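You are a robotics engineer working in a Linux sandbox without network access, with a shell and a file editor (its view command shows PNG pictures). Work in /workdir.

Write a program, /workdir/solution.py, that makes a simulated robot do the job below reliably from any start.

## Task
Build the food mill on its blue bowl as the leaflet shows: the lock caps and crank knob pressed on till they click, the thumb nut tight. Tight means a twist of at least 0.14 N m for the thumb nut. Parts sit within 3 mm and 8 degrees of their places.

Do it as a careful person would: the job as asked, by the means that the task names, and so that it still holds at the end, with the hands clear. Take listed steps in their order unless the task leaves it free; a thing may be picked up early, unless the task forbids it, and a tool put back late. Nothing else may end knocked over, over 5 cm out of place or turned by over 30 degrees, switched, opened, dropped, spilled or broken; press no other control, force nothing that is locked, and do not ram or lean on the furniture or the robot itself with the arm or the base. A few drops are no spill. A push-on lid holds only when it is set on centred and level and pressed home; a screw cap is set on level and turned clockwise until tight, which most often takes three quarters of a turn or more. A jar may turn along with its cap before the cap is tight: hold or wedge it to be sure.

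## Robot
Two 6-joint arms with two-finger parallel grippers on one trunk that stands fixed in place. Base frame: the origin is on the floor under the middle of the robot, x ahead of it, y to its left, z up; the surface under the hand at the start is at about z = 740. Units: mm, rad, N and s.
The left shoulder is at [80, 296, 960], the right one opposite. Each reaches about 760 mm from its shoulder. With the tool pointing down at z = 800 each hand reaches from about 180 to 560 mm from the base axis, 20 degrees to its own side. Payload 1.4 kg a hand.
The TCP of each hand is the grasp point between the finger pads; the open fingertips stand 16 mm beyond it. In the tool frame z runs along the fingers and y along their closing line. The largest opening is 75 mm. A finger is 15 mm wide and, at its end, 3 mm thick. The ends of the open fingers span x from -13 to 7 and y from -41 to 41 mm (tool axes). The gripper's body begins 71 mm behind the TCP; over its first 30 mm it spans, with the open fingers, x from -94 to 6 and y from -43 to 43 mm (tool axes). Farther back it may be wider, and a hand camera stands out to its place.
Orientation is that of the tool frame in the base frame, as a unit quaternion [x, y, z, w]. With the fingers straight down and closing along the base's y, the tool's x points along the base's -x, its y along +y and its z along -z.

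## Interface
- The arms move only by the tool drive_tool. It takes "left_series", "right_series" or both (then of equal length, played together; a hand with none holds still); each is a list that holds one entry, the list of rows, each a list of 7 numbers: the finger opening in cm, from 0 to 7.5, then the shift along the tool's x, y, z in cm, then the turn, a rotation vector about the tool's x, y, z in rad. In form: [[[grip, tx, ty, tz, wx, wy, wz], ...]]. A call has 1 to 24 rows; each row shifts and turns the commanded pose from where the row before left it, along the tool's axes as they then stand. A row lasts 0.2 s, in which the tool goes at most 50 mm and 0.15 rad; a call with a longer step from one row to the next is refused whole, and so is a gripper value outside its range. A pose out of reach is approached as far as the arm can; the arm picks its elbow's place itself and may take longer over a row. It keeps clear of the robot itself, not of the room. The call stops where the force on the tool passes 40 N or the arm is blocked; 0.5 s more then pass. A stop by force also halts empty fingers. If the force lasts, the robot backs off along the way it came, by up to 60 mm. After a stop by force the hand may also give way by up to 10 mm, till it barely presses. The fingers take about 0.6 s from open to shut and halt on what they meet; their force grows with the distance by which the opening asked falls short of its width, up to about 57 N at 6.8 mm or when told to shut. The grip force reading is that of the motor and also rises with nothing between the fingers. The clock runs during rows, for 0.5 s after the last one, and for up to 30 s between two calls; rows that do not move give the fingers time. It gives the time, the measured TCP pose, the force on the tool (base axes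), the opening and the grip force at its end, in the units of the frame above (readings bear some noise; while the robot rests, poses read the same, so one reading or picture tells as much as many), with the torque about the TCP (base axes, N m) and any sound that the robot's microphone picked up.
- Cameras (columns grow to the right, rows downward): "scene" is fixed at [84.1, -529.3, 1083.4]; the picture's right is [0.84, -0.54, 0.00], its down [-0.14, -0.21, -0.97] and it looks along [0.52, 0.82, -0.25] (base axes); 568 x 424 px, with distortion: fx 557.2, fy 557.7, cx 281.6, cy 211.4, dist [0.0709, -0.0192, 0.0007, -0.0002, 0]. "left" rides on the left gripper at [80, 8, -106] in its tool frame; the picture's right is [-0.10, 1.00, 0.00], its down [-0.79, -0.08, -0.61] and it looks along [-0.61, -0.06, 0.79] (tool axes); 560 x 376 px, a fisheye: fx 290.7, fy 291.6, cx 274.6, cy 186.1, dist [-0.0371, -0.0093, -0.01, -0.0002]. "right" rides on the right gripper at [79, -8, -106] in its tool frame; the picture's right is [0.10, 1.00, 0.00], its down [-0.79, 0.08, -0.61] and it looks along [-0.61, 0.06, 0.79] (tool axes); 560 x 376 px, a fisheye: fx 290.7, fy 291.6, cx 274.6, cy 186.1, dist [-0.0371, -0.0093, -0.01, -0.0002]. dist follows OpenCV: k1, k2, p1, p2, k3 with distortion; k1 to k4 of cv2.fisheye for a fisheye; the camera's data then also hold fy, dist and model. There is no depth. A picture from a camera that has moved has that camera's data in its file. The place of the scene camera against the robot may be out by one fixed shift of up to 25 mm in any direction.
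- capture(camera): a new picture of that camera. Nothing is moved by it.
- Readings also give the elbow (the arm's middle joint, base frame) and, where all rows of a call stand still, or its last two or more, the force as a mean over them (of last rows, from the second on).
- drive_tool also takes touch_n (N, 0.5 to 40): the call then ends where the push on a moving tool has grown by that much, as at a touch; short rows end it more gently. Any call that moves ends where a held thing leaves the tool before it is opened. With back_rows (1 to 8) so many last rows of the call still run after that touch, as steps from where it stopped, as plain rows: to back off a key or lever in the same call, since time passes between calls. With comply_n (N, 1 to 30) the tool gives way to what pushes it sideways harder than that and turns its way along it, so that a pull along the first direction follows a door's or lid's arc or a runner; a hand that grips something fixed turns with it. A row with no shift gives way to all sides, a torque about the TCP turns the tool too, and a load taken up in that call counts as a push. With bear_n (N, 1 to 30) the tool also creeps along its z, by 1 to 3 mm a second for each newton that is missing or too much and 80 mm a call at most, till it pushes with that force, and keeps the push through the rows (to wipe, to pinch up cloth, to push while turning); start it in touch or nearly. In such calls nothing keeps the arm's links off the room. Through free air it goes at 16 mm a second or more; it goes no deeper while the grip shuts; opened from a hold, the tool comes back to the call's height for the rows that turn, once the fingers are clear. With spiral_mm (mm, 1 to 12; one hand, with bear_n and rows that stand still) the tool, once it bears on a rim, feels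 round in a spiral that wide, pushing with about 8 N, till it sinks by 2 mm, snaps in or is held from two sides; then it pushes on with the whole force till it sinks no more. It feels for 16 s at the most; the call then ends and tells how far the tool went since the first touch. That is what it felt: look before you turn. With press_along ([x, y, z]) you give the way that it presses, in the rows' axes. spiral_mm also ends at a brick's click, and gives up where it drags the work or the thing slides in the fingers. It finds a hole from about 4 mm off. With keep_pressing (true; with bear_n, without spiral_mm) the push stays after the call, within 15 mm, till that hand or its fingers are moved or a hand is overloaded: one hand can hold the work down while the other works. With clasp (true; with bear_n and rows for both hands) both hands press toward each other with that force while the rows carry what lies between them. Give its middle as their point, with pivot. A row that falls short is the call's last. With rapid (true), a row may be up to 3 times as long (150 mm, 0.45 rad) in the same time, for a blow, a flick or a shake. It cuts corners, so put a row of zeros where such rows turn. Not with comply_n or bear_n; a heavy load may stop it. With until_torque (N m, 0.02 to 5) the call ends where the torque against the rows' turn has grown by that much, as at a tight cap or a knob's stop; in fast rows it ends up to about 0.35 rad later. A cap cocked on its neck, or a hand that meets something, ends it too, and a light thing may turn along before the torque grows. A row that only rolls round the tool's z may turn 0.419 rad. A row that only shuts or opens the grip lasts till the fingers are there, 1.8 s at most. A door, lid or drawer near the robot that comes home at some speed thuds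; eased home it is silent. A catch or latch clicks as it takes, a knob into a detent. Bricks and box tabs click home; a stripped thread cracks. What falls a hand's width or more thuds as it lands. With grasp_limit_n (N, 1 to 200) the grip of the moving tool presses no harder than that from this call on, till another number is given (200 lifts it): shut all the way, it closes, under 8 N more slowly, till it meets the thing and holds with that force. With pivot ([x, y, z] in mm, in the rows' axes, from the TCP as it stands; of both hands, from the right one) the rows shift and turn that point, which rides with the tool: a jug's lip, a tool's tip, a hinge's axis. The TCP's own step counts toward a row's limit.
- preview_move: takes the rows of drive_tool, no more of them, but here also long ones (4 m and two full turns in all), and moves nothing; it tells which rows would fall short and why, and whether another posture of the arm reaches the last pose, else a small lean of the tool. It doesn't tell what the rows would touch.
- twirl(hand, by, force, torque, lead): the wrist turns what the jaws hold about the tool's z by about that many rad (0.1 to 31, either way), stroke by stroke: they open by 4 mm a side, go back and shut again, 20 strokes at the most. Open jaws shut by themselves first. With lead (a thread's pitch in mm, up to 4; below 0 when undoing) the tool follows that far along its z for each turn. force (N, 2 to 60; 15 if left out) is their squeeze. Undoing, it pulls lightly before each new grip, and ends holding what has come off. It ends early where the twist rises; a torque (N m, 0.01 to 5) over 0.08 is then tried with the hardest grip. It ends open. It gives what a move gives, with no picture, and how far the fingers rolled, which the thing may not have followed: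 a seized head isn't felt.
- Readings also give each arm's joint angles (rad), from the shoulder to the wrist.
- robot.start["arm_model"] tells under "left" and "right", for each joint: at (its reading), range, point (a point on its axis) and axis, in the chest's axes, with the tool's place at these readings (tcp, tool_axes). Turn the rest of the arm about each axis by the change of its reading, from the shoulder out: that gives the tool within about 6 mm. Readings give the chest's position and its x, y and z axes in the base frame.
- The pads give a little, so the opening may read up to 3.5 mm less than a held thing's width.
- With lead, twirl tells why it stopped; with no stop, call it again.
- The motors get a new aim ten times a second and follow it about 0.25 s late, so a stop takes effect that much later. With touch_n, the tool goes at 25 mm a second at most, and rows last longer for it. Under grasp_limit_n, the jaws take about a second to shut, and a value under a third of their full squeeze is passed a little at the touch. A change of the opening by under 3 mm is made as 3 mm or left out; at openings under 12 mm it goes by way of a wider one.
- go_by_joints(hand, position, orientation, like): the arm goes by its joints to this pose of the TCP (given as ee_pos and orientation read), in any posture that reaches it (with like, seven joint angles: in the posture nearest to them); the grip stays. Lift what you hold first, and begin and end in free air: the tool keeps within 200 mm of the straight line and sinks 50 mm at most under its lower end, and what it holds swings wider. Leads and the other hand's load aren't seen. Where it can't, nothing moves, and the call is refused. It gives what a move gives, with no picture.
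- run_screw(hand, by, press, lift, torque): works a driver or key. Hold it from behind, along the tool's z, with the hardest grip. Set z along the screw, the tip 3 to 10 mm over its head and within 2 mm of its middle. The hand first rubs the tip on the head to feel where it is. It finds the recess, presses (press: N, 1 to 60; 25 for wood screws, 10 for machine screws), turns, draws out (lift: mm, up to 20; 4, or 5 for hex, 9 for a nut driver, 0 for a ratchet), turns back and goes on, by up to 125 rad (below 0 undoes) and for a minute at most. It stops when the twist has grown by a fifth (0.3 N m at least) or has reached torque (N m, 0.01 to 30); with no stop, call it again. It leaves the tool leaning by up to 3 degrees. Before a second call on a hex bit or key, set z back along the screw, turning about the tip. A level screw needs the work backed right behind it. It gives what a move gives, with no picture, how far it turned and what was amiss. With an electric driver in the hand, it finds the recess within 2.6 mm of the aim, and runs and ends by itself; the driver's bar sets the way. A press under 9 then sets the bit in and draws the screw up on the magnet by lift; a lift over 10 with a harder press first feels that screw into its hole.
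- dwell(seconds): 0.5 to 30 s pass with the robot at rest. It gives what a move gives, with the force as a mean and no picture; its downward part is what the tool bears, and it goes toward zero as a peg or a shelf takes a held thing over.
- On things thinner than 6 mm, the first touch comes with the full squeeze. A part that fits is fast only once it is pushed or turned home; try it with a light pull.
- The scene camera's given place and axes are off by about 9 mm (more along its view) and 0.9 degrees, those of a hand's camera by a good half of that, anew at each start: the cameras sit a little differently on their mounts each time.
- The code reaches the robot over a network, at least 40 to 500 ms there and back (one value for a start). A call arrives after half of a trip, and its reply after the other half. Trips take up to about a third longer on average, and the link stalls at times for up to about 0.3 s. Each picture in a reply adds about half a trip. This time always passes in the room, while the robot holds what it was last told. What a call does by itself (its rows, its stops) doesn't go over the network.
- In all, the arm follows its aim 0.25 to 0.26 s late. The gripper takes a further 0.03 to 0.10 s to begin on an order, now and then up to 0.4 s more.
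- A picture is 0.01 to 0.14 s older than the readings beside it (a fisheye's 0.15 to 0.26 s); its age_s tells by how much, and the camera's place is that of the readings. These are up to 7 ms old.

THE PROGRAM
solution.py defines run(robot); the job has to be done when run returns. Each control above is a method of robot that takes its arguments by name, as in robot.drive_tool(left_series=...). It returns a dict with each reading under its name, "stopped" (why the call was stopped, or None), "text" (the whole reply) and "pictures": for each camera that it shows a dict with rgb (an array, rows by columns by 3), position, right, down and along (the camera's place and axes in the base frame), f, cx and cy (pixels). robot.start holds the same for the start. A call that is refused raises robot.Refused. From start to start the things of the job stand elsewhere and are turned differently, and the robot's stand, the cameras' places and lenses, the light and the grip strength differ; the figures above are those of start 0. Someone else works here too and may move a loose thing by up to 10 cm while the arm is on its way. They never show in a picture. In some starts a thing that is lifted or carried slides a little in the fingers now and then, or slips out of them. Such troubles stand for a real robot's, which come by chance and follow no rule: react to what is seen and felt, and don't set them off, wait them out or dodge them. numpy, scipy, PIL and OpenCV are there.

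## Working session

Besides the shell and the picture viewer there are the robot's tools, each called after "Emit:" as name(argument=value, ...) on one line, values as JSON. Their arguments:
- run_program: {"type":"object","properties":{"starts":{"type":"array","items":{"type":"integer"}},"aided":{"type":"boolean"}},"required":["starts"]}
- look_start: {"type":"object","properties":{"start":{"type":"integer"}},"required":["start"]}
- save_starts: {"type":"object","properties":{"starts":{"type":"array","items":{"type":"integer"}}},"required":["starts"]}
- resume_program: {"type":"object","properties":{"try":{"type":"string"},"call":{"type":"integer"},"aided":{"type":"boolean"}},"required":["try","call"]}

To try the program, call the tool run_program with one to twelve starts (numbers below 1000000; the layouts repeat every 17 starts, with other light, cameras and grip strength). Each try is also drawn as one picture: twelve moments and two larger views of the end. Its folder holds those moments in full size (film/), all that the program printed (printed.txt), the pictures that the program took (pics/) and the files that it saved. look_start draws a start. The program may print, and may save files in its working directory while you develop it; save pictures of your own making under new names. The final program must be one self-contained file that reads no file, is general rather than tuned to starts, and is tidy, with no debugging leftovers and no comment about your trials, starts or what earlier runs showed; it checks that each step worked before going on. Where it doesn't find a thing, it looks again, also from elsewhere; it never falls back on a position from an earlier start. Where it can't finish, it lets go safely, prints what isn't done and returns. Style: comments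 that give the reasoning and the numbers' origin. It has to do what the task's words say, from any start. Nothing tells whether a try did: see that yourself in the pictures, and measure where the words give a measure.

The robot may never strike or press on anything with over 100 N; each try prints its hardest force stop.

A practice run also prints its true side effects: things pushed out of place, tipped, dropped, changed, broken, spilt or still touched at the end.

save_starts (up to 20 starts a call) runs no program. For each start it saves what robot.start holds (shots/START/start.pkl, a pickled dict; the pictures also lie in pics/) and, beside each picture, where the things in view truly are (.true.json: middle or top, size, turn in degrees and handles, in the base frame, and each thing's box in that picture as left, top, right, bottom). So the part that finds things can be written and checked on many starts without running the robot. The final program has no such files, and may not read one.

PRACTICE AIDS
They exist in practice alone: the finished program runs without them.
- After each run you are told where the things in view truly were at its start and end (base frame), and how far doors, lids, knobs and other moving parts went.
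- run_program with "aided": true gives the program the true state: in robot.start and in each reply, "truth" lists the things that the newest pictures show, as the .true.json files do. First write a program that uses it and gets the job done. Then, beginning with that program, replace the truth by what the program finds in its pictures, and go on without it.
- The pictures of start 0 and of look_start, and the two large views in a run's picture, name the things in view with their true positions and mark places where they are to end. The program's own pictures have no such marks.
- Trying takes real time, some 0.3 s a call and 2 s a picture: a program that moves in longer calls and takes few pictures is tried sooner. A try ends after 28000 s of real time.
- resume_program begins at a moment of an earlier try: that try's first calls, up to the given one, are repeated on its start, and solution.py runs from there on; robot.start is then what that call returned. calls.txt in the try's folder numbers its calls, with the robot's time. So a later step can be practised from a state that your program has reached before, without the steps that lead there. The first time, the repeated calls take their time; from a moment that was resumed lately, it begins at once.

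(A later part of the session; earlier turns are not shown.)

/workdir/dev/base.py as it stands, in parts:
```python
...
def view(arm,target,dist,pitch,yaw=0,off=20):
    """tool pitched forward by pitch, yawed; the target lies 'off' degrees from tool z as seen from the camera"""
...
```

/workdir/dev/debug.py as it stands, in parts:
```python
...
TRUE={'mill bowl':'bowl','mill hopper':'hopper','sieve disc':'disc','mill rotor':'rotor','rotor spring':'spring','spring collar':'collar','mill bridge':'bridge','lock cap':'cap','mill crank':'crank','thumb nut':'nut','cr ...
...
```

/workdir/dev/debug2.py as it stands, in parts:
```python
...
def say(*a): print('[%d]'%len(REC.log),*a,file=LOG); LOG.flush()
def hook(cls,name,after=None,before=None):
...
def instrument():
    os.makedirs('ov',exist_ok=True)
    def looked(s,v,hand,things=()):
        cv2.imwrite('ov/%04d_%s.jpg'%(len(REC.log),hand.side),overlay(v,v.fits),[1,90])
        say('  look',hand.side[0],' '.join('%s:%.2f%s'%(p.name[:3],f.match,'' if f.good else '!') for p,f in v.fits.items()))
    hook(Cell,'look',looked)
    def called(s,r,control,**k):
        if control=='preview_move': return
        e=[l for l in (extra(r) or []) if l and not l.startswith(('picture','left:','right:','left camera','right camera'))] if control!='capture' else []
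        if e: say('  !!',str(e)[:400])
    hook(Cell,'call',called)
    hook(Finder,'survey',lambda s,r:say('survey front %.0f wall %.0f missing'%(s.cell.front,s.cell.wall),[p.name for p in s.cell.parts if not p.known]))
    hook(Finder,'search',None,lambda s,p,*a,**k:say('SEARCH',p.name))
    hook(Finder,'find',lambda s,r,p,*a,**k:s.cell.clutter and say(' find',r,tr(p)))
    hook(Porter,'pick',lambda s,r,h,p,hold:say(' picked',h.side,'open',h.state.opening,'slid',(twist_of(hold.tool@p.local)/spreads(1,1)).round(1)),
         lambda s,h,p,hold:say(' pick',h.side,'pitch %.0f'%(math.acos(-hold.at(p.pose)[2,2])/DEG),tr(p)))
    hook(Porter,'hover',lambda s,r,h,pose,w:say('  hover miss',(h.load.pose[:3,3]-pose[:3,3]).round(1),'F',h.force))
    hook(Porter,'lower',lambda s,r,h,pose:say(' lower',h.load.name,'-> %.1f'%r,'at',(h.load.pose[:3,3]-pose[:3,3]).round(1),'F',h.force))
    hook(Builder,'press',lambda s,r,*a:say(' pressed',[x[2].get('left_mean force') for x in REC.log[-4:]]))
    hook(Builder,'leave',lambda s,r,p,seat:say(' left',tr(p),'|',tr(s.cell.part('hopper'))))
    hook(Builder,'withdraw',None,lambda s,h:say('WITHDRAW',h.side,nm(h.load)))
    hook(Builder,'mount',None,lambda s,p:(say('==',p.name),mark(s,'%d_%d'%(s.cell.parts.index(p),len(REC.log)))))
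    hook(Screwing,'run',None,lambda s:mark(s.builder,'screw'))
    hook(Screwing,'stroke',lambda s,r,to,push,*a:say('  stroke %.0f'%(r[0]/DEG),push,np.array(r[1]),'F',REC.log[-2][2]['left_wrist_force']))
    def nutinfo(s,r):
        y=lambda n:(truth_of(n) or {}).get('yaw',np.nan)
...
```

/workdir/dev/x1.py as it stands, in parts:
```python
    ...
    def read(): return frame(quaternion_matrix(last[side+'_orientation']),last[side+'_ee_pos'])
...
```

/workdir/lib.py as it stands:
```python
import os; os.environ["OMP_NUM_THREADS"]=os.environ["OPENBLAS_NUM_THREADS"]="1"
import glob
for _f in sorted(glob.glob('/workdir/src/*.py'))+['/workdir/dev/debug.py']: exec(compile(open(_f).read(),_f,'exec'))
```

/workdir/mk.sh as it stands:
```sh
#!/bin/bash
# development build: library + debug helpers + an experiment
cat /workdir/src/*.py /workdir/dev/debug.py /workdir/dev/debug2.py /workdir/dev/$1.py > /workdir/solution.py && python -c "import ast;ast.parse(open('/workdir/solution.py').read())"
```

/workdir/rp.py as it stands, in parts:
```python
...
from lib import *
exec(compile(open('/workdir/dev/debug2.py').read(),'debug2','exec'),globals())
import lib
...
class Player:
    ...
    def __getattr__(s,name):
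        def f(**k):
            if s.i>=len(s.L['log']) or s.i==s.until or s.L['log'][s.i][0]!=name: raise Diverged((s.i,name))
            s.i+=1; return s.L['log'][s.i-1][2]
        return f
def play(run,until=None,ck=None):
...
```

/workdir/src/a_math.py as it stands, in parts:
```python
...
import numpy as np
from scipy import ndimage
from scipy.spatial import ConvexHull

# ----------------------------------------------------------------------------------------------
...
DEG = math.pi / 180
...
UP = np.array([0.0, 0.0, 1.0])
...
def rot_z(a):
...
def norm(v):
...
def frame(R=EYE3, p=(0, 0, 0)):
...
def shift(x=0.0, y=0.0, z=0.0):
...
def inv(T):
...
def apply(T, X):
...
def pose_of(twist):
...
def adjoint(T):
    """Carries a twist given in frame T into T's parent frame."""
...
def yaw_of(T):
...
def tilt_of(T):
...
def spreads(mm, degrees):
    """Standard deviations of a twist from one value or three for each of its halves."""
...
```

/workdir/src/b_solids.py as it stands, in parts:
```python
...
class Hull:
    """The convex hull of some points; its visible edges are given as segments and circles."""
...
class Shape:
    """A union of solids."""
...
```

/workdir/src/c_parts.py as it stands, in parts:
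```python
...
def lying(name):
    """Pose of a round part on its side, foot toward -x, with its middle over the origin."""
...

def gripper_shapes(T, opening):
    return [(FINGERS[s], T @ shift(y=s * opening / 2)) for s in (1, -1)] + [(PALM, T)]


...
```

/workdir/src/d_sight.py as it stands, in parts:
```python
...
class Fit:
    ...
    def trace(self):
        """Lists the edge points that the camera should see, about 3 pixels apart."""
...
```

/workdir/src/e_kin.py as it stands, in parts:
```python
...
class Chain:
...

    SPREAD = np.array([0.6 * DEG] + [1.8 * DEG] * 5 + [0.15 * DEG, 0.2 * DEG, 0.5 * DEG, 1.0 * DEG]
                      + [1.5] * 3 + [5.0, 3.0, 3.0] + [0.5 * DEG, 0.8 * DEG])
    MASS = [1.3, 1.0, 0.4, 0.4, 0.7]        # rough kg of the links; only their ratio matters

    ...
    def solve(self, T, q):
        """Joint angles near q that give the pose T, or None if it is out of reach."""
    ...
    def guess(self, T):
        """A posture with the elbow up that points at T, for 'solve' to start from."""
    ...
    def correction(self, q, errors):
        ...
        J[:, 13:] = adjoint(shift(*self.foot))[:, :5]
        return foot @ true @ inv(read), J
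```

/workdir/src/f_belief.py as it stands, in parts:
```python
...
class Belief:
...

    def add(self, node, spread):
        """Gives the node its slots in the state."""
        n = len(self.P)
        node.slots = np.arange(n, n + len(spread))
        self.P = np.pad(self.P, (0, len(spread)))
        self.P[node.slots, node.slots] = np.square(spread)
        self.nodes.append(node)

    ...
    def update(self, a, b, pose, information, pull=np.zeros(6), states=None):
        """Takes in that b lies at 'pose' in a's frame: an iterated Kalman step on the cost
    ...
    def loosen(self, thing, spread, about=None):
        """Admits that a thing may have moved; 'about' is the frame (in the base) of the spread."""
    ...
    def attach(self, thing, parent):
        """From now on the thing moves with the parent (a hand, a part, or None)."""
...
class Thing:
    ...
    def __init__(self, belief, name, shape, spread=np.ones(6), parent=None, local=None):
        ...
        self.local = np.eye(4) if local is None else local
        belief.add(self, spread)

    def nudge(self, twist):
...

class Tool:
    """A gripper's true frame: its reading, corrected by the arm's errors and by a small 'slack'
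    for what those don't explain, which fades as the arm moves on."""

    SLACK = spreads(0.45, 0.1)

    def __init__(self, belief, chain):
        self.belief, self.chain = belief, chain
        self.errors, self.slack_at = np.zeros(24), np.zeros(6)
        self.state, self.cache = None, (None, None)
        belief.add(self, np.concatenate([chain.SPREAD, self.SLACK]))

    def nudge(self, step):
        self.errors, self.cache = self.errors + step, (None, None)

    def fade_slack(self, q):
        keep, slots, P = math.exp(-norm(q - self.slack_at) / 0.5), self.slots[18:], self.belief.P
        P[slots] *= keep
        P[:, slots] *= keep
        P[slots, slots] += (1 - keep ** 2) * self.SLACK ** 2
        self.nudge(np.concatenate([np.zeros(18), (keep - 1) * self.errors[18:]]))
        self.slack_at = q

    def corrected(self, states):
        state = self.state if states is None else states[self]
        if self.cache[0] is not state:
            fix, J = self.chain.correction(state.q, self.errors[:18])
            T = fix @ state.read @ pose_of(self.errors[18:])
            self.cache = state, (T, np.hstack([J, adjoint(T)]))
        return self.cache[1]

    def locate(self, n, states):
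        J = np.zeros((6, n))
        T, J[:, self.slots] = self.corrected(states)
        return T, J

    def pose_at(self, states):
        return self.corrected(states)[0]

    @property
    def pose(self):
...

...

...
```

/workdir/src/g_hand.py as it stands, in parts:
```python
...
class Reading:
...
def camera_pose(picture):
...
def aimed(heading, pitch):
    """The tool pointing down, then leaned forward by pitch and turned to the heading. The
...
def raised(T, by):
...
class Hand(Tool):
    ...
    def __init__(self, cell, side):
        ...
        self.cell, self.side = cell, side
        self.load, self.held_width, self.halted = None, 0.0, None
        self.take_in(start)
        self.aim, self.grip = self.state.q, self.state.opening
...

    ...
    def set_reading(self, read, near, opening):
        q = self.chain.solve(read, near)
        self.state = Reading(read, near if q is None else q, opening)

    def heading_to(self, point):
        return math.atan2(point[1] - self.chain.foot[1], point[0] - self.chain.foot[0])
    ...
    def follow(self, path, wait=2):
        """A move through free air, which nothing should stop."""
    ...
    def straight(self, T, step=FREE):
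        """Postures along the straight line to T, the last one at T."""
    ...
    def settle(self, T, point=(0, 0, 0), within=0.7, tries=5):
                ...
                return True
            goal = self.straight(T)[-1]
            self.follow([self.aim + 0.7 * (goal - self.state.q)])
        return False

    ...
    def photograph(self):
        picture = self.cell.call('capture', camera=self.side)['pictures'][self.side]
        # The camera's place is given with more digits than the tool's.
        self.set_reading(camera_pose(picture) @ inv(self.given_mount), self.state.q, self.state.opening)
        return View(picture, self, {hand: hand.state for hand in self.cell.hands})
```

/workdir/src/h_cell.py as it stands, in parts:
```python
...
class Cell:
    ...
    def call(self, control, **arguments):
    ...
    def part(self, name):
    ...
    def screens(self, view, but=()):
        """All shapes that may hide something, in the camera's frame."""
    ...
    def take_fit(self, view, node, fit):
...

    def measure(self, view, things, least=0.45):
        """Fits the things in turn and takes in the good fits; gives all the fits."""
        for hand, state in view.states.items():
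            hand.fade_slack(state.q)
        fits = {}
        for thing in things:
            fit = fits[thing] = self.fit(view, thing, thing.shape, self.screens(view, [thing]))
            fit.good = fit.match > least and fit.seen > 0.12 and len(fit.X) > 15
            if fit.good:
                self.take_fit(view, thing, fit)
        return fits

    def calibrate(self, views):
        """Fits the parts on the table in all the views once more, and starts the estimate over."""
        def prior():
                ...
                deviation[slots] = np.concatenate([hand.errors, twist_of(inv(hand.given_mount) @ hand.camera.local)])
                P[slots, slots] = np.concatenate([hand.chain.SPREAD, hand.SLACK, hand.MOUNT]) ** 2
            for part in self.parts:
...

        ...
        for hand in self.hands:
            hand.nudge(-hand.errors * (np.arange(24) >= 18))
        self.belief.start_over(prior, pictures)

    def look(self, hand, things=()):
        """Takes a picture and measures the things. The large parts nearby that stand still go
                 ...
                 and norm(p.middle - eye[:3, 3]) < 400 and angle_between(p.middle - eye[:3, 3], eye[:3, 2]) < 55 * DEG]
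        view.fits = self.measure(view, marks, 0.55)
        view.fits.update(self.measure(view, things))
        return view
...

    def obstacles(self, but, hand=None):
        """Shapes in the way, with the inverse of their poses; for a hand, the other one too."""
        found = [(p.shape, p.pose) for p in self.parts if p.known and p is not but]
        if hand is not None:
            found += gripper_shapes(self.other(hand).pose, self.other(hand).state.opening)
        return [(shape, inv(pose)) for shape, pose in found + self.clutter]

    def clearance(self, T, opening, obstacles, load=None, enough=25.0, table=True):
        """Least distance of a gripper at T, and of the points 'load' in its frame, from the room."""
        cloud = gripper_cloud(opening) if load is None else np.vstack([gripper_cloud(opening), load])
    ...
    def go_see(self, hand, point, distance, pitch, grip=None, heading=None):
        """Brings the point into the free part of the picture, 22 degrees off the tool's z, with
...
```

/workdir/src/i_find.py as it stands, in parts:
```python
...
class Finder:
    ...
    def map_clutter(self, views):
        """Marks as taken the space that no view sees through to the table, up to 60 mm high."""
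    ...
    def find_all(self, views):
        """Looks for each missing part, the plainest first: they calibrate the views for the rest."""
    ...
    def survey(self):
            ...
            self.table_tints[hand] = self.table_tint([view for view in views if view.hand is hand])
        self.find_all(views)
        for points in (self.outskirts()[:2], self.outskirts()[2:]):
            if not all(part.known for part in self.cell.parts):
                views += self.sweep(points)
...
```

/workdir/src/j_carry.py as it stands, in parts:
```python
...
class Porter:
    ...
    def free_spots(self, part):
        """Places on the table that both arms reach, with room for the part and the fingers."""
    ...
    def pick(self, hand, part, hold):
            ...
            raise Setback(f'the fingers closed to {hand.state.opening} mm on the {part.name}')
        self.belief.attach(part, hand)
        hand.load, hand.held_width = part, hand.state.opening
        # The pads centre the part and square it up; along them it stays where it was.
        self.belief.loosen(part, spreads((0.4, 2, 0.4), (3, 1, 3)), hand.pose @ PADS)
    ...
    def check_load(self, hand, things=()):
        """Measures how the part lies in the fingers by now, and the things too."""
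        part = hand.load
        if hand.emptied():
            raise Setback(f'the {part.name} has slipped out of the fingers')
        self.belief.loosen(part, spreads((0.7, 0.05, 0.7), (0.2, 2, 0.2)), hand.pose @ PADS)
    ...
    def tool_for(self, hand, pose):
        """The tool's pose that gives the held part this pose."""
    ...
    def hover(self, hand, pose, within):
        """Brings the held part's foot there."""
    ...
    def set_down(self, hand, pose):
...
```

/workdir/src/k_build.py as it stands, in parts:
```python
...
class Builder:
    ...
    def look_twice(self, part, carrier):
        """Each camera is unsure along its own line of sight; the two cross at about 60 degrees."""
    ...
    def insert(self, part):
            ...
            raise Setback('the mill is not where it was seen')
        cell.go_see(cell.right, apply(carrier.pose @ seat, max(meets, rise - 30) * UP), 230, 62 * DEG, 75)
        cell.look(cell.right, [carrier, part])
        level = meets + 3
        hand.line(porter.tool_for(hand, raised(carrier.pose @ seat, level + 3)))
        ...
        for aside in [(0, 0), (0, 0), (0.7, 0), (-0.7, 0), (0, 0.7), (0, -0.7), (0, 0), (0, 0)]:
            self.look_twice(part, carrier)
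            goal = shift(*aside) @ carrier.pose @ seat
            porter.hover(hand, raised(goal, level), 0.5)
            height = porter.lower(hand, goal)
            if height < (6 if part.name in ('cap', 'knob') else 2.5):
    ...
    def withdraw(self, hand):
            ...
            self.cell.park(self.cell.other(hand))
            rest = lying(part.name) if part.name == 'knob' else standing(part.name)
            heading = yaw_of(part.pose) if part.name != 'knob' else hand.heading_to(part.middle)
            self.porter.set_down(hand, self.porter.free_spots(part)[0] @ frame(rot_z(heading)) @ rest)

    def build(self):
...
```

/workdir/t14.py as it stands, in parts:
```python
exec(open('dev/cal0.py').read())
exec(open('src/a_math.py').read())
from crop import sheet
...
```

```bash
cd /workdir; cat src/b_solids.py; cat t38.py t39.py
```

```text
# ----------------------------------------------------------------------------------------------
# Solids. Each can list the edges that an eye may see, tell which rays it blocks, and give the
# distance of points from it. So one model serves both for seeing and for keeping clear.
# ----------------------------------------------------------------------------------------------

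def sample_line(a, b, gap):
    """Evenly spaced points on a segment, with their tangents."""
    a, b = np.asarray(a, float), np.asarray(b, float)
    n = max(1, int(round(norm(b - a) / gap)))
    return a + ((np.arange(n) + 0.5) / n)[:, None] * (b - a), np.tile(unit(b - a), (n, 1))


def sample_circle(x, y, z, r, gap):
    n = int(np.clip(2 * math.pi * r / gap, 12, 96))
    a = (np.arange(n) + 0.5) * 2 * math.pi / n
    return (np.column_stack([x + r * np.cos(a), y + r * np.sin(a), np.full(n, z)]),
            np.column_stack([-np.sin(a), np.cos(a), np.zeros(n)]))


class Lathe:
    """A closed (radius, height) profile turned about a vertical axis."""

    def __init__(self, profile, at=(0, 0), soft=()):
        self.corners = np.array(profile, float)
        self.at = np.array([at[0], at[1], 0.0])
        self.soft = soft            # corners that show no edge
        a, b = self.corners, np.roll(self.corners, -1, 0)
        off_axis = a[:, 0] + b[:, 0] > 0
        self.a, self.b = a[off_axis], b[off_axis]

    def hull_points(self):
        return np.vstack([sample_circle(*self.at[:2], z, r, 1e3)[0] for r, z in self.corners])

    def edges(self, eye, gap):
        found = [sample_circle(*self.at[:2], z, r, gap) for i, (r, z) in enumerate(self.corners)
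                 if r > 0 and i not in self.soft]
        e = eye - self.at
        bearing, away = math.atan2(e[1], e[0]), max(math.hypot(e[0], e[1]), 1e-6)
        for (r0, z0), (r1, z1) in zip(self.a, self.b):
            if z1 - z0 < 1.5:
                continue
            # An outer wall's outline runs where the line of sight grazes its cone.
            cosine = (r0 + (e[2] - z0) * (r1 - r0) / (z1 - z0)) / away
            if abs(cosine) < 1:
                for a in (bearing + math.acos(cosine), bearing - math.acos(cosine)):
                    ray = np.array([math.cos(a), math.sin(a), 0])
                    found.append(sample_line(self.at + r0 * ray + z0 * UP, self.at + r1 * ray + z1 * UP, gap))
        return found

    def blocks(self, origin, direction, length):
        ox, oy, oz = (origin - self.at).T[:, :, None]
        dx, dy, dz = direction.T[:, :, None]
        (r0, z0), (r1, z1) = self.a.T, self.b.T
        flat, far = z0 == z1, length[:, None]
        near = 0.4                  # so that a point isn't hidden by its own surface
        with np.errstate(all='ignore'):
            t = (z0[flat] - oz) / dz
            r = np.hypot(ox + t * dx, oy + t * dy)
            hit = ((t > near) & (t < far) & ((r - r0[flat]) * (r - r1[flat]) < 0)).any(1)
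            r0, z0, r1, z1 = r0[~flat], z0[~flat], r1[~flat], z1[~flat]
            slope = (r1 - r0) / (z1 - z0)
            m, n = r0 + slope * (oz - z0), slope * dz
            a, b, c = dx * dx + dy * dy - n * n, ox * dx + oy * dy - m * n, ox * ox + oy * oy - m * m
            # A ray that only grazes (chord under 0.8 mm) belongs to the outline.
            root = np.sqrt(np.where(b * b - a * c > (near * a) ** 2, b * b - a * c, np.nan))
            for t in ((root - b) / a, (-root - b) / a):
                z = oz + t * dz
                hit |= ((t > near) & (t < far) & ((z - z0) * (z - z1) < 0)).any(1)
        return hit

    def distance(self, X):
        X = X - self.at
        p = np.column_stack([np.hypot(X[:, 0], X[:, 1]), X[:, 2]])[:, None]
        side, to = self.b - self.a, p - self.a
        t = np.clip((to * side).sum(2) / (side * side).sum(1), 0, 1)
        d = norm(to - t[..., None] * side).min(1)
        with np.errstate(all='ignore'):
            level = to[..., 1] / side[:, 1]
            crossings = (((self.a[:, 1] > p[..., 1]) != (self.b[:, 1] > p[..., 1]))
                         & (level * side[:, 0] > to[..., 0])).sum(1)
        return np.where(crossings % 2 == 1, -d, d)


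class Hull:
    """The convex hull of some points; its visible edges are given as segments and circles."""

    def __init__(self, points, lines=(), circles=(), grow=0.0):
        self.points, self.lines, self.circles = np.array(points, float), lines, circles
        planes = ConvexHull(self.points).equations
        planes = planes[np.unique(planes.round(5), axis=0, return_index=True)[1]]
        self.normals, self.offsets = planes[:, :3], grow - planes[:, 3]

    def hull_points(self):
        return self.points

    def edges(self, eye, gap):
        return ([sample_line(a, b, gap) for a, b in self.lines]
                + [sample_circle(*circle, gap) for circle in self.circles])

    def blocks(self, origin, direction, length):
        rate = direction @ self.normals.T
        rate[np.abs(rate) < 1e-9] = 1e-9
        t = (self.offsets + 1e-6 - origin @ self.normals.T) / rate
        enters = np.maximum(np.where(rate < 0, t, -np.inf).max(1), 0)
        return np.minimum(np.where(rate > 0, t, np.inf).min(1), length) > enters + 0.4

    def distance(self, X):
        """Exact in front of a face, too small (so on the safe side) off a corner."""
        return (X @ self.normals.T - self.offsets).max(1)


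def prism(outline, z0, z1, holes=(), seams=()):
    """A convex outline drawn up from z0 to z1. Seams are sides that merge into another solid."""
    lines = []
    for i, a in enumerate(outline):
        b = outline[(i + 1) % len(outline)]
        if i not in seams:
            lines += [((*a, z0), (*b, z0)), ((*a, z1), (*b, z1))]
            if (i - 1) % len(outline) not in seams:
                lines.append(((*a, z0), (*a, z1)))
    return Hull([(*a, z) for a in outline for z in (z0, z1)], lines, [(x, 0, z1, r) for x, r in holes])


def bar(x0, x1, half, z0, z1, holes=(), seams=()):
    """A box along x; its sides 1 and 3 are the ends at x1 and x0."""
    return prism([(x0, -half), (x1, -half), (x1, half), (x0, half)], z0, z1, holes, seams)


def rod(r, z0, z1, at=(0, 0), soft=()):
    return Lathe([(0, z0), (r, z0), (r, z1), (0, z1)], at, soft)


def tube(bore, r, z0, z1):
    return Lathe([(bore, z0), (r, z0), (r, z1), (bore, z1)])


class Shape:
    """A union of solids."""

    def __init__(self, *solids):
        self.solids = solids
        self.points = np.vstack([s.hull_points() for s in solids])
        low, high = self.points.min(0), self.points.max(0)
        self.middle, self.height = (low + high) / 2, high[2]
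        self.radius = norm(self.points - self.middle).max()
        self.spread = norm(self.points[:, :2] - self.middle[:2]).max()

    def edges(self, eye, gap):
        found = [e for s in self.solids for e in s.edges(eye, gap)]
        return np.vstack([e[0] for e in found]), np.vstack([e[1] for e in found])

    def hides(self, X, eye):
        """Which of the points X the shape hides from the eye (all in the shape's frame)."""
        length = norm(eye - X)
        direction = (eye - X) / length[:, None]
        along = np.clip(((self.middle - X) * direction).sum(1), 0, length)
        near = np.flatnonzero(norm(X + along[:, None] * direction - self.middle) < self.radius + 2)
        hidden = np.zeros(len(X), bool)
        for solid in self.solids:
            if len(near):
                hit = solid.blocks(X[near], direction[near], length[near])
                hidden[near[hit]] = True
                near = near[~hit]
        return hidden

    def clearance(self, X, enough):
        """Least distance of the points X from the shape, up to 'enough'."""
        X = X[norm(X - self.middle) < self.radius + enough]
        return min([enough] + [s.distance(X).min() for s in self.solids]) if len(X) else enough


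from lib import *
Chain.SPREAD=np.array([1.0*DEG]+[2.2*DEG]*5+[0.15*DEG,0.2*DEG,0.5*DEG,1.0*DEG]+[1.5]*3+[25.,25.,25.]+[0.5*DEG,0.8*DEG])
def anchored(cell,V,T):
    B=cell.belief; so=B.start_over
    def start_over(prior,pics):
        def pr():
            d,P=prior()
            for p in cell.parts:
                if not p.known: continue
                t=min([t for t in T if TRUE.get(t['name'])==p.name]+[dict(centre=np.zeros(3))],key=lambda t:norm(t['centre']-p.middle))
                if norm(t['centre']-p.middle)>30: continue
                A=adjoint(inv(p.pose)@shift(*p.middle)); d[p.slots]=A@np.r_[(p.middle-t['centre'])*(1,1,0),0,0,0]; A=A*spreads((.6,.6,.15),(.1,.1,8)); P[np.ix_(p.slots,p.slots)]=A@A.T
            return d,P
        so(pr,pics)
    B.start_over=start_over; cell.calibrate(V); cell.calibrate(V); B.start_over=so
for run in sys.argv[1:]:
    cell,V,T=replay(run); F=Finder(cell); V=[v for v in V if v.index<31]; S=V[:8]
    for v in S: cell.measure_fingers(v)
    for h in cell.hands: F.table_tints[h]=F.table_tint([v for v in S if v.hand is h])
    F.find_all(S); cell.calibrate(S)
    for v in V[8:12]:
        p=cell.part('bowl'); pose,G=cell.belief.between(v.hand.camera,p,v.states); C=G@cell.belief.P@G.T; w=cell.fit(v,p,p.shape,cell.screens(v,[p]),6)
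        uv,J=v.linearise(pose,p.shape.middle[None]); print('   view',v.index,(v.pixel(apply(w.pose,p.shape.middle))-uv[0]).round(1),np.sqrt(np.diag(J[0]@C@J[0].T)).round(1))
    anchored(cell,V,T)
    for h in cell.hands:
        q0=np.array(cell.robot.start[h.side+'_joint angles'])[JOINTS]; qs=[q0]+[v.states[h].q for v in V if v.hand is h][:4]
        print(run[-2:],h.side[0],(h.errors[:6]/DEG).round(1),'foot',h.errors[13:16].round(0),'tcp err',' '.join(str(np.int32((h.pose_for(q)[:3,3]-h.chain.pose(q)[:3,3]).round())) for q in qs))
import sys; a=sys.argv[1:]; sys.argv=sys.argv[:1]
from t38 import *
run=a[0]; cell,V,T=replay(run); F=Finder(cell); V=[v for v in V if v.index<int(a[1])]; S=V[:8]
for v in S: cell.measure_fingers(v)
for h in cell.hands: F.table_tints[h]=F.table_tint([v for v in S if v.hand is h])
F.find_all(S); cell.calibrate(S); anchored(cell,V,T)
L=pickle.load(open(f'runs/{run}/log.pkl','rb'))['log']
for v in V:
    h=v.hand; s=''
    for p in cell.parts:
        w=cell.fit(v,p,p.shape,cell.screens(v,[p]),6); pose=cell.belief.between(v.hand.camera,p,v.states)[0]
        if w.match>.65 and w.seen>.5 and w.scale<1.8: s+=' %s%s'%(p.name[:2],(v.pixel(apply(w.pose,p.shape.middle))-v.pixel(apply(pose,p.shape.middle))).round(1))
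    r=L[v.index-1][2]; pic=L[v.index][2]['pictures'][h.side]
    print(v.index,h.side[0],'creep',(v.states[h].read[:3,3]-r[h.side+'_ee_pos']).round(1),'age',pic.get('age_s'),'F',r.get(h.side+'_mean force'),s.replace('  ',' '))
```

```bash
cd /workdir; cat dev/x15.py; python t40.py 027_start0 027_start38
```

```text
def run(robot):
    b=start(robot); cell=b.cell; L,R=cell.hands
    try:
        cell.park(R)
        T=frame(aimed(-25*DEG,22*DEG),(450,130,900)); cell.travel(L,T,75); L.drive([],4)
        q=L.aim.copy(); tags=[]
        def shot(t): L.photograph(); tags.append(t)
        shot('first')
        for j in (0,4,5):
            e=np.eye(6)[j]*DEG; k=1 if j==0 else 2.5
            for a in (-1.0,0,0.25,0.5,0.75,1.0,0.75,0.5,0.25,0,-.25,-.5) if j==0 else (-1.2,0,0.6,1.2,0.6,0,-.6):
                L.drive([q+a*k*e],3); shot('j%d %.2f'%(j,a*k))
            L.drive([q],2)
        for dz in (3,6,9,12,15,0):
            p=L.reach(raised(L.pose_for(q),-dz),q); L.drive([p],2); shot('down %d'%dz)
        pickle.dump(tags,open('tags.pkl','wb'))
    finally: finish()
027_start0 ['bowl', 'bridge', 'rotor', 'disc']
first     dq [0. 0. 0.] play [0. 0. 0. 0.] lat -0.0
j0 -1.00  dq [-1.05 -0.02 -0.06] play [0.15 0.02 0.02 0.  ] lat -1.1
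j0 0.00   dq [-0.13 -0.04 -0.14] play [-0.11  0.02  0.07  0.03] lat 1.0
j0 0.25   dq [ 0.09 -0.02 -0.1 ] play [-0.09  0.01  0.09  0.04] lat 0.9
j0 0.50   dq [ 0.26 -0.05 -0.12] play [-0.1   0.03  0.06  0.01] lat 0.9
j0 0.75   dq [ 0.51 -0.06 -0.37] play [-0.17 -0.03 -0.   -0.03] lat 1.2
j0 1.00   dq [ 0.85 -0.03 -0.3 ] play [-0.17 -0.05  0.02 -0.04] lat 1.3
j0 0.75   dq [ 0.6  -0.05 -0.36] play [ 0.07 -0.03  0.02  0.  ] lat -0.4
j0 0.50   dq [ 0.48 -0.02 -0.33] play [ 0.22 -0.05  0.04  0.02] lat -1.5
j0 0.25   dq [ 0.15 -0.04 -0.36] play [ 0.18 -0.01  0.01  0.  ] lat -1.3
j0 0.00   dq [-0.07 -0.01 -0.32] play [ 0.16 -0.   -0.02 -0.05] lat -1.2
j0 -0.25  dq [-0.28 -0.01 -0.34] play [ 0.2  -0.04  0.03  0.01] lat -1.4
j0 -0.50  dq [-0.54 -0.   -0.35] play [ 0.19 -0.01 -0.    0.01] lat -1.4
j4 -3.00  dq [-0.06 -2.65 -0.34] play [-0.12 -0.    0.13 -0.02] lat 1.3
j4 0.00   dq [-0.07 -0.55 -0.36] play [-0.07 -0.01 -0.09 -0.  ] lat 0.3
j4 1.50   dq [-0.1   0.87 -0.35] play [-0.01 -0.03 -0.09  0.04] lat -0.2
j4 3.00   dq [-0.03  2.58 -0.37] play [-0.05 -0.03 -0.07  0.06] lat 0.1
j4 1.50   dq [-0.07  1.8  -0.34] play [-0.02 -0.05  0.09  0.01] lat 0.4
j4 0.00   dq [-0.06  0.42 -0.36] play [-0.07  0.    0.07 -0.02] lat 0.7
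j4 -1.50  dq [-0.03 -0.99 -0.37] play [-0.09  0.02  0.12  0.03] lat 1.0
j5 -3.00  dq [-0.04 -0.5  -3.  ] play [-0.07 -0.02 -0.1   0.05] lat 0.2
j5 0.00   dq [-0.08 -0.48 -0.97] play [-0.03 -0.04 -0.12 -0.1 ] lat -0.0
j5 1.50   dq [-0.17 -0.53  0.54] play [ 0.08  0.01 -0.04 -0.04] lat -0.7
j5 3.00   dq [-0.03 -0.41  1.93] play [-0.06 -0.01 -0.05 -0.07] lat 0.3
j5 1.50   dq [-0.09 -0.4   1.55] play [ 0.02 -0.02 -0.04  0.07] lat -0.3
j5 0.00   dq [-0.02 -0.38 -0.01] play [-0.05 -0.03 -0.07  0.03] lat 0.2
j5 -1.50  dq [-0.03 -0.39 -1.67] play [-0.03 -0.03 -0.03  0.05] lat 0.1
down 3    dq [-0.06 -0.37 -1.2 ] play [-0.03 -0.04 -0.11 -0.08] lat 0.0
down 6    dq [-0.06 -0.37 -1.19] play [-0.05 -0.05 -0.12 -0.1 ] lat 0.1
down 9    dq [-0.05 -0.37 -1.19] play [-0.02 -0.06 -0.07 -0.05] lat -0.0
down 12   dq [-0.05 -0.35 -1.17] play [-0.03 -0.03 -0.12 -0.1 ] lat -0.0
down 15   dq [-0.08 -0.36 -1.19] play [ 0.01 -0.03 -0.09 -0.05] lat -0.3
down 0    dq [-0.11 -0.37 -1.16] play [ 0.1   0.08  0.01 -0.  ] lat -0.7
027_start38 ['bowl', 'bridge', 'rotor', 'nut', 'collar', 'knob', 'disc']
first     dq [0. 0. 0.] play [0. 0. 0. 0.] lat 0.0
j0 -1.00  dq [-1.01  0.05 -0.14] play [0.09 0.02 0.01 0.01] lat -0.6
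j0 0.00   dq [-0.14  0.04 -0.34] play [-0.17  0.05  0.02  0.02] lat 1.3
j0 0.25   dq [ 0.19  0.01 -0.36] play [-0.11  0.08  0.05  0.01] lat 0.9
j0 0.50   dq [ 0.55  0.03 -0.33] play [-0.17  0.09  0.03 -0.  ] lat 1.3
j0 0.75   dq [ 0.81  0.08 -0.35] play [-0.16  0.1  -0.01 -0.02] lat 1.1
j0 1.00   dq [ 1.05  0.08 -0.41] play [-0.08  0.06  0.1   0.07] lat 0.8
j0 0.75   dq [ 0.89  0.11 -0.38] play [0.1  0.05 0.06 0.04] lat -0.6
j0 0.50   dq [ 0.72  0.11 -0.38] play [0.19 0.05 0.05 0.04] lat -1.3
j0 0.25   dq [ 0.44  0.14 -0.36] play [0.17 0.1  0.05 0.05] lat -1.1
j0 0.00   dq [ 0.26  0.14 -0.36] play [0.22 0.04 0.08 0.04] lat -1.4
j0 -0.25  dq [ 0.06  0.21 -0.3 ] play [ 0.17  0.06  0.01 -0.02] lat -1.2
j0 -0.50  dq [-0.21  0.21 -0.3 ] play [ 0.16  0.02 -0.01 -0.05] lat -1.2
j4 -3.00  dq [ 0.06 -2.52 -0.35] play [-0.18  0.05  0.15 -0.04] lat 1.8
j4 0.00   dq [ 0.13 -0.09 -0.33] play [-0.18  0.06 -0.02 -0.05] lat 1.3
j4 1.50   dq [-0.15  0.98 -0.37] play [ 0.11  0.06 -0.05 -0.01] lat -1.0
j4 3.00   dq [ 0.04  2.69 -0.35] play [-0.03  0.07 -0.03  0.03] lat 0.1
j4 1.50   dq [ 0.07  2.08 -0.37] play [-0.11  0.04  0.07 -0.06] lat 1.1
j4 0.00   dq [ 0.17  0.7  -0.34] play [-0.18  0.07  0.12 -0.08] lat 1.8
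j4 -1.50  dq [ 0.15 -0.85 -0.34] play [-0.15  0.01  0.15 -0.06] lat 1.6
j5 -3.00  dq [-0.01 -0.22 -3.07] play [0.1  0.12 0.09 0.08] lat -0.6
j5 0.00   dq [ 0.05 -0.03 -1.08] play [-0.04  0.02 -0.03 -0.12] lat 0.3
j5 1.50   dq [-0.05 -0.06  0.32] play [ 0.1   0.04  0.07 -0.06] lat -0.5
j5 3.00   dq [ 0.08 -0.06  1.91] play [-0.02  0.05  0.08 -0.07] lat 0.4
j5 1.50   dq [ 0.08 -0.03  1.68] play [-0.04  0.02  0.02  0.03] lat 0.3
j5 0.00   dq [-0.01 -0.05 -0.15] play [ 0.    0.04 -0.03 -0.05] lat -0.1
j5 -1.50  dq [ 0.09  0.   -1.24] play [-0.1   0.02 -0.07 -0.06] lat 0.6
down 3    dq [-0.01 -0.02 -1.17] play [-0.02 -0.04 -0.06 -0.16] lat 0.1
down 6    dq [-0.05 -0.02 -1.17] play [ 0.01  0.02 -0.09 -0.15] lat -0.2
down 9    dq [-0.04  0.   -1.14] play [-0.02 -0.01 -0.13 -0.2 ] lat -0.1
down 12   dq [ 0.   -0.01 -1.16] play [ 0.01  0.01 -0.01 -0.1 ] lat -0.0
down 15   dq [ 0.05 -0.01 -1.15] play [-0.07 -0.   -0.05 -0.14] lat 0.5
down 0    dq [ 0.03 -0.   -1.15] play [-0.02  0.08 -0.01 -0.1 ] lat 0.2
```

```bash
cd /workdir; cp -r src bak/src_0900; python - <<'EOF'
import re
def sub(f,a,b,n=1):
    s=open('src/'+f).read(); assert s.count(a)>=1,(f,a); 
    if n==1: assert s.count(a)==1,(f,a,s.count(a))
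    open('src/'+f,'w').write(s.replace(a,b))
# ---- A. prior
sub('e_kin.py','''    SPREAD = np.array([0.6 * DEG] + [1.8 * DEG] * 5 + [0.15 * DEG, 0.2 * DEG, 0.5 * DEG, 1.0 * DEG]
                      + [1.5] * 3 + [5.0, 3.0, 3.0] + [0.5 * DEG, 0.8 * DEG])''','''    SPREAD = np.array([0.9 * DEG] + [2.2 * DEG] * 5 + [0.15 * DEG, 0.2 * DEG, 0.5 * DEG, 1.0 * DEG]
                      + [1.5] * 3 + [20.0] * 3 + [0.5 * DEG, 0.8 * DEG])''')
sub('e_kin.py','''        return foot @ true @ inv(read), J
''','''        return foot @ true @ inv(read), J

    def prior(self):
        """Covariance of the errors. The fingertips are off by millimetres though the angles are
        off by degrees, so the errors cancel, to about 4 mm, in the middle of the arm's range."""
        T = frame(aimed(0, 0), (500, self.foot[1], 900))
        J = self.correction(self.solve(T, self.guess(T)), np.zeros(18))[1]
        G = (adjoint(shift(*-T[:3, 3])) @ J)[:3]
        return np.linalg.inv(np.diag(self.SPREAD ** -2) + G.T @ G / 4.0 ** 2)
''')
sub('f_belief.py','''    def add(self, node, spread):
        """Gives the node its slots in the state."""
        n = len(self.P)
        node.slots = np.arange(n, n + len(spread))
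        self.P = np.pad(self.P, (0, len(spread)))
        self.P[node.slots, node.slots] = np.square(spread)
        self.nodes.append(node)''','''    def add(self, node, covariance):
        """Gives the node its slots in the state."""
        node.slots = len(self.P) + np.arange(len(covariance))
        self.P = block_diag(self.P, covariance)
        self.nodes.append(node)''')
sub('a_math.py','from scipy import ndimage\n','from scipy import ndimage\nfrom scipy.linalg import block_diag\n')
sub('f_belief.py','        belief.add(self, spread)\n','        belief.add(self, np.diag(np.square(spread)))\n')
s=open('src/f_belief.py').read(); i=s.index('class Tool:')
s=s[:i]+'''class Tool:
    """A gripper's true frame: its reading, corrected by the arm's 18 errors and by a slack. That
    is a small twist for what those errors don't explain, and the play in the two joints that no
    weight preloads. It fades as the arm moves on."""

    LOOSE = [0, 4]
    PLAY = np.array([0.175, 0.11]) * DEG        # to either side; measured by rocking them before a camera
    SLACK = np.concatenate([spreads(0.4, 0.08), 0.7 * PLAY])

    def __init__(self, belief, chain):
        self.belief, self.chain = belief, chain
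        self.errors, self.slack_at = np.zeros(26), np.zeros(6)
        self.state, self.cache = None, (None, None)
        self.prior = block_diag(chain.prior(), np.diag(self.SLACK ** 2))
        belief.add(self, self.prior)

    def nudge(self, step):
        self.errors, self.cache = self.errors + step, (None, None)

    def carry_slack(self, q):
        """Brings the slack to these readings. A link stands still until its motor has crossed the play."""
        step, play = q - self.slack_at, self.errors[24:]
        standing = play - step[self.LOOSE]
        play = np.clip(standing, np.minimum(play, -self.PLAY), np.maximum(play, self.PLAY))
        fade = math.exp(-norm(step) / 0.4)
        keep = fade * np.concatenate([np.ones(6), np.exp(-np.abs(standing - play) / self.PLAY)])
        slots, P = self.slots[18:], self.belief.P
        P[slots] *= keep[:, None]
        P[:, slots] *= keep
        P[slots, slots] += (1 - keep ** 2) * self.SLACK ** 2
        self.nudge(np.concatenate([self.errors[:18], fade * self.errors[18:24], fade * play]) - self.errors)
        self.slack_at = q

    def correction(self, q):
        errors = self.errors[:18].copy()
        errors[self.LOOSE] += self.errors[24:]
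        return self.chain.correction(q, errors)

    def corrected(self, states):
        state = self.state if states is None else states[self]
        if self.cache[0] is not state:
            fix, J = self.correction(state.q)
            T = fix @ state.read @ pose_of(self.errors[18:24])
            self.cache = state, (T, np.hstack([J, adjoint(T), J[:, self.LOOSE]]))
        return self.cache[1]

    def locate(self, n, states):
        J = np.zeros((6, n))
        T, J[:, self.slots] = self.corrected(states)
        return T, J

    def pose_at(self, states):
        return self.corrected(states)[0]

    @property
    def pose(self):
        return self.pose_at(None)

    def pose_for(self, q):
        """The true pose at these joint readings."""
        return self.correction(q)[0] @ self.chain.pose(q) @ pose_of(self.errors[18:24])

    def joints_for(self, T, near=None):
        """The joint readings at which the tool truly has the pose T, or None."""
        q = self.chain.solve(T, self.chain.guess(T) if near is None else near)
        for _ in range(3):
            if q is not None:
                q = self.chain.solve(inv(self.correction(q)[0]) @ T @ inv(pose_of(self.errors[18:24])), q)
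        return q


'''
open('src/f_belief.py','w').write(s)
sub('g_hand.py','''        self.state = Reading(read, near if q is None else q, opening)
''','''        self.state = Reading(read, near if q is None else q, opening)
        self.carry_slack(self.state.q)
''')
sub('h_cell.py','hand.fade_slack(state.q)','hand.carry_slack(state.q)')
sub('h_cell.py','''                P[slots, slots] = np.concatenate([hand.chain.SPREAD, hand.SLACK, hand.MOUNT]) ** 2''','''                P[np.ix_(slots, slots)] = block_diag(hand.prior, np.diag(hand.MOUNT ** 2))''')
sub('h_cell.py','(np.arange(24) >= 18)','(np.arange(26) >= 18)')
# ---- settle
sub('g_hand.py','''            goal = self.straight(T)[-1]
            self.follow([self.aim + 0.7 * (goal - self.state.q)])
        return False''','''            # The wrist's joints stick the most, so they are left alone while they are near enough.
            step = self.straight(T if askew > 1.0 * DEG else shift(*miss) @ self.pose)[-1] - self.state.q
            if abs(step[0]) > 0.03 * DEG:
                step[0] += np.sign(step[0]) * max(0, self.PLAY[0] + np.sign(step[0]) * self.errors[24])
            self.follow([self.aim + 0.7 * step])
        return False''')
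sub('g_hand.py','''        picture = self.cell.call('capture', camera=self.side)['pictures'][self.side]
        # The camera's place is given with more digits than the tool's.
        self.set_reading(camera_pose(picture) @ inv(self.given_mount), self.state.q, self.state.opening)
''','''        """A picture is older than its readings, so it counts only if the arm has stood still."""
        for _ in range(3):
            before = self.state.read
            picture = self.cell.call('capture', camera=self.side)['pictures'][self.side]
            # The camera's place is given with more digits than the tool's.
            self.set_reading(camera_pose(picture) @ inv(self.given_mount), self.state.q, self.state.opening)
            if norm(self.state.read[:3, 3] - before[:3, 3]) < 0.4:
                break
''')
# ---- surprise
sub('h_cell.py','''            fit = fits[thing] = self.fit(view, thing, thing.shape, self.screens(view, [thing]))
            fit.good = fit.match > least and fit.seen > 0.12 and len(fit.X) > 15
            if fit.good:
                self.take_fit(view, thing, fit)
        return fits
''','''            screens = self.screens(view, [thing])
            fit = self.fit(view, thing, thing.shape, screens)
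            if doubt and fit.match < 0.6 and fit.seen > 0.3 and thing is not view.hand.load:
                wider = self.fit(view, thing, thing.shape, screens, doubt)
                if wider.match > max(0.6, fit.match + 0.12):
                    fit = wider
                    self.admit_surprise(view.hand, thing, doubt)
            fit.good = fit.match > least and fit.seen > 0.12 and len(fit.X) > 15
            if fit.good:
                self.take_fit(view, thing, fit)
            fits[thing] = fit
        return fits

    def admit_surprise(self, hand, thing, mm):
        """The thing is farther off than the estimate allows: it has moved, or the arm is misjudged."""
        self.belief.P[hand.slots[18:21], hand.slots[18:21]] += (mm / 2) ** 2
        while isinstance(thing.parent, Thing):
            thing = thing.parent
        if thing.parent is None:
            self.belief.loosen(thing, spreads((mm, mm, 0), 0), shift(*thing.middle))
''')
sub('h_cell.py','def measure(self, view, things, least=0.45):\n        """Fits the things in turn and takes in the good fits; gives all the fits."""','def measure(self, view, things, least=0.45, doubt=0.0):\n        """Fits the things in turn and takes in the good fits; gives all the fits. With \'doubt\',\n        one that fits badly is sought that many mm farther off."""')
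sub('h_cell.py','''        view.fits = self.measure(view, marks, 0.55)
        view.fits.update(self.measure(view, things))''','''        view.fits = self.measure(view, marks, 0.55, 4.0)
        view.fits.update(self.measure(view, things, 0.45, 4.0))''')
# ---- other hand
sub('c_parts.py','''def gripper_shapes(T, opening):''','''BODY = Shape(*(Hull(centres, grow=radius) for centres, radius in [
    (list(itertools.product((30, 90), (-10, 10), (-106, -120))), 24.0),
    (list(itertools.product((-44, -42), (-1, 1), (-105, -175))), 45.0)]))
BODY.radius += 75


def gripper_shapes(T, opening):''')
sub('h_cell.py','''    def obstacles(self, but, hand=None):
        """Shapes in the way, with the inverse of their poses; for a hand, the other one too."""
        found = [(p.shape, p.pose) for p in self.parts if p.known and p is not but]
        if hand is not None:
            found += gripper_shapes(self.other(hand).pose, self.other(hand).state.opening)
        return''','''    def obstacles(self, but, hand=None):
        """Shapes in the way, with the inverse of their poses; for a hand, the other one too,
        where it is and where it is bound for."""
        found = [(p.shape, p.pose) for p in self.parts if p.known and p is not but]
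        if hand is not None:
            other = self.other(hand)
            for T in [other.pose] + other.bound_for:
                found += gripper_shapes(T, other.state.opening) + [(BODY, T)]
        return''')
sub('g_hand.py','''        self.load, self.held_width, self.halted = None, 0.0, None
''','''        self.load, self.held_width, self.taken_from = None, 0.0, None
        self.halted, self.bound_for = None, []
''')
sub('i_find.py','''                self.find_all(views)
        self.map_clutter(views)''','''                self.find_all(views)
        self.cell.calibrate(views)
        self.map_clutter(views)''')
sub('j_carry.py','''        self.belief.attach(part, hand)
        hand.load, hand.held_width = part, hand.state.opening
''','''        self.belief.attach(part, hand)
        hand.load, hand.held_width, hand.taken_from = part, hand.state.opening, part.pose
''')
sub('k_build.py','''        cell.go_see(cell.right, apply(carrier.pose @ seat, max(meets, rise - 30) * UP), 230, 62 * DEG, 75)
        cell.look(cell.right, [carrier, part])
''','''        hand.bound_for = [porter.tool_for(hand, raised(carrier.pose @ seat, z)) for z in (0, rise / 2)]
        cell.go_see(cell.right, apply(carrier.pose @ seat, max(meets, rise - 30) * UP),
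                    270 if part.name == 'hopper' else 230, 62 * DEG, 75)
        hand.bound_for = []
        cell.look(cell.right, [carrier, part])
''')
sub('k_build.py','''            self.look_twice(part, carrier)
            goal = shift(*aside) @ carrier.pose @ seat
            porter.hover(hand, raised(goal, level), 0.5)
            height''','''            for looks in range(4):
                self.look_twice(part, carrier)
                goal = shift(*aside) @ carrier.pose @ seat
                if looks and norm((part.pose - goal)[:2, 3]) < 0.45:
                    break
                porter.hover(hand, raised(goal, level), 0.4)
            height''')
sub('k_build.py','''            rest = lying(part.name) if part.name == 'knob' else standing(part.name)
            heading = yaw_of(part.pose) if part.name != 'knob' else hand.heading_to(part.middle)
            self.porter.set_down(hand, self.porter.free_spots(part)[0] @ frame(rot_z(heading)) @ rest)
''','''            self.porter.set_down(hand, hand.taken_from)
''')
sub('k_build.py','''        part = hand.load
        hand.aim = hand.state.q
        if part''','''        part = hand.load
        hand.aim, hand.bound_for = hand.state.q, []
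        if part''')
EOF
grep -n "BODY\|HAND_BALLS" -n src/*.py; sed -n '/^# Balls/,/^def gripper_shapes/p' src/c_parts.py
```

```text
src/c_parts.py:87:HAND_BALLS = [(np.array([(80, -10, -106), (80, 10, -106), (90, 0, -120), (45, 0, -115)]), 24.0),
src/c_parts.py:91:BODY = Shape(*(Hull(centres, grow=radius) for centres, radius in [
src/c_parts.py:94:BODY.radius += 75
src/h_cell.py:141:                found += gripper_shapes(T, other.state.opening) + [(BODY, T)]
src/h_cell.py:148:        for points, radius in [(cloud, 0.0)] + HAND_BALLS:
# Balls (centres, radius) about the camera with its rod, and about the motor and the wrist.
HAND_BALLS = [(np.array([(80, -10, -106), (80, 10, -106), (90, 0, -120), (45, 0, -115)]), 24.0),
              (np.array([(-43, 0, -105), (-43, 0, -140), (-43, 0, -175)]), 45.0)]


BODY = Shape(*(Hull(centres, grow=radius) for centres, radius in [
    (list(itertools.product((30, 90), (-10, 10), (-106, -120))), 24.0),
    (list(itertools.product((-44, -42), (-1, 1), (-105, -175))), 45.0)]))
BODY.radius += 75


def gripper_shapes(T, opening):
```

```bash
cd /workdir; python - <<'EOF'
s=open('src/c_parts.py').read()
i=s.index('\n\nBODY = Shape'); j=s.index('\n\ndef gripper_shapes')
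s=s[:i]+'''BODY = Shape(Hull(list(itertools.product((6, 114), (-34, 34), (-82, -144)))),
             Hull(list(itertools.product((-90, 4), (-46, 46), (-100, -220)))))
'''+s[j:]
open('src/c_parts.py','w').write(s)
s=open('dev/debug2.py').read()
s=s.replace("""    hook(Porter,'lower',""","""    hook(Cell,'admit_surprise',lambda s,r,h,t,mm:say('  SURPRISE',h.side[0],t.name))
    hook(Builder,'look_twice',lambda s,r,p,c:say('  seen at',(p.pose[:3,3]-c.pose[:3,3]).round(1) if p.name not in('cap','knob') else (inv(c.pose)@p.pose)[:3,3].round(1),'tilt %.1f'%(tilt_of(p.pose)/DEG),'play %.2f'%(s.hand.errors[24]/DEG)))
    hook(Porter,'lower',""")
open('dev/debug2.py','w').write(s)
EOF
cat > t41.py <<'EOF'
from rp import *
b=play('025_start38',23)
print(open('/tmp/rp/trace.txt').read())
for h in b.cell.hands: print((h.errors[:6]/DEG).round(1),h.errors[13:16].round(0))
L=REC.robot.L; T={}
for n,k,r in L['log'][:23]:
    for t in r.get('truth',[]): T[(t['name'],tuple(t['centre']))]=t
for p in b.cell.parts:
    t=min([t for t in T.values() if TRUE.get(t['name'])==p.name],key=lambda t:norm(t['centre']-p.middle)); print(p.name,(p.middle-t['centre']).round(1))
EOF
time python t41.py; ./mk.sh full
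```

```text
ended (5, 'capture')

[0. 0. 0. 0. 0. 0.] [0. 0. 0.]
[0. 0. 0. 0. 0. 0.] [0. 0. 0.]Traceback (most recent call last):
  File "/workdir/t41.py", line 5, in <module>
    L=REC.robot.L; T={}
      ^^^
NameError: name 'REC' is not defined

real	0m0.600s
user	0m0.410s
sys	0m0.098s
```

```bash
cd /workdir; python - <<'EOF'
s=open('rp.py').read()
s=s.replace("""        def f(**k):
""","""        def f(**k):
            G=s.L['log']
            if name=='capture' and 0<s.i<len(G) and G[s.i][0]!=name and G[s.i-1][0]==name: return G[s.i-1][2]
""")
open('rp.py','w').write(s)
s=open('t41.py').read().replace("REC.robot.L","b.cell.robot.robot.L"); open('t41.py','w').write(s)
EOF
time python t41.py
```

```text
ended (23, 'drive_tool')
[28] survey front 332 wall 532 missing []
[28] == hopper
[28] CHECKPOINT 1_28 call 51 cpu 18 clock [48.7]

[-0.5  1.  -0.8 -6.2 -2.6 -0.4] [-24.   5.   8.]
[-0.4  0.  -0.7  2.1 -1.   3.5] [ 8. -5.  3.]
bowl [ 1.1  0.9 -0. ]
hopper [ 3.9  2.  -0. ]
disc [-0.9 -1.8 -0.2]
rotor [-0.1 -1.3 -0.3]
spring [1.  1.6 0.1]
collar [-0.2 -0.7  0.1]
bridge [-1.2 -1.5  0.6]
cap [-0.2 -1.  -0.1]
cap [-0.7 -0.4  0.4]
crank [-0.1  2.  -0.2]
nut [ 0.3  0.3 -0.3]
knob [-0.8 -0.9 -0.4]
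real	0m18.303s
user	0m18.173s
sys	0m0.201s
```

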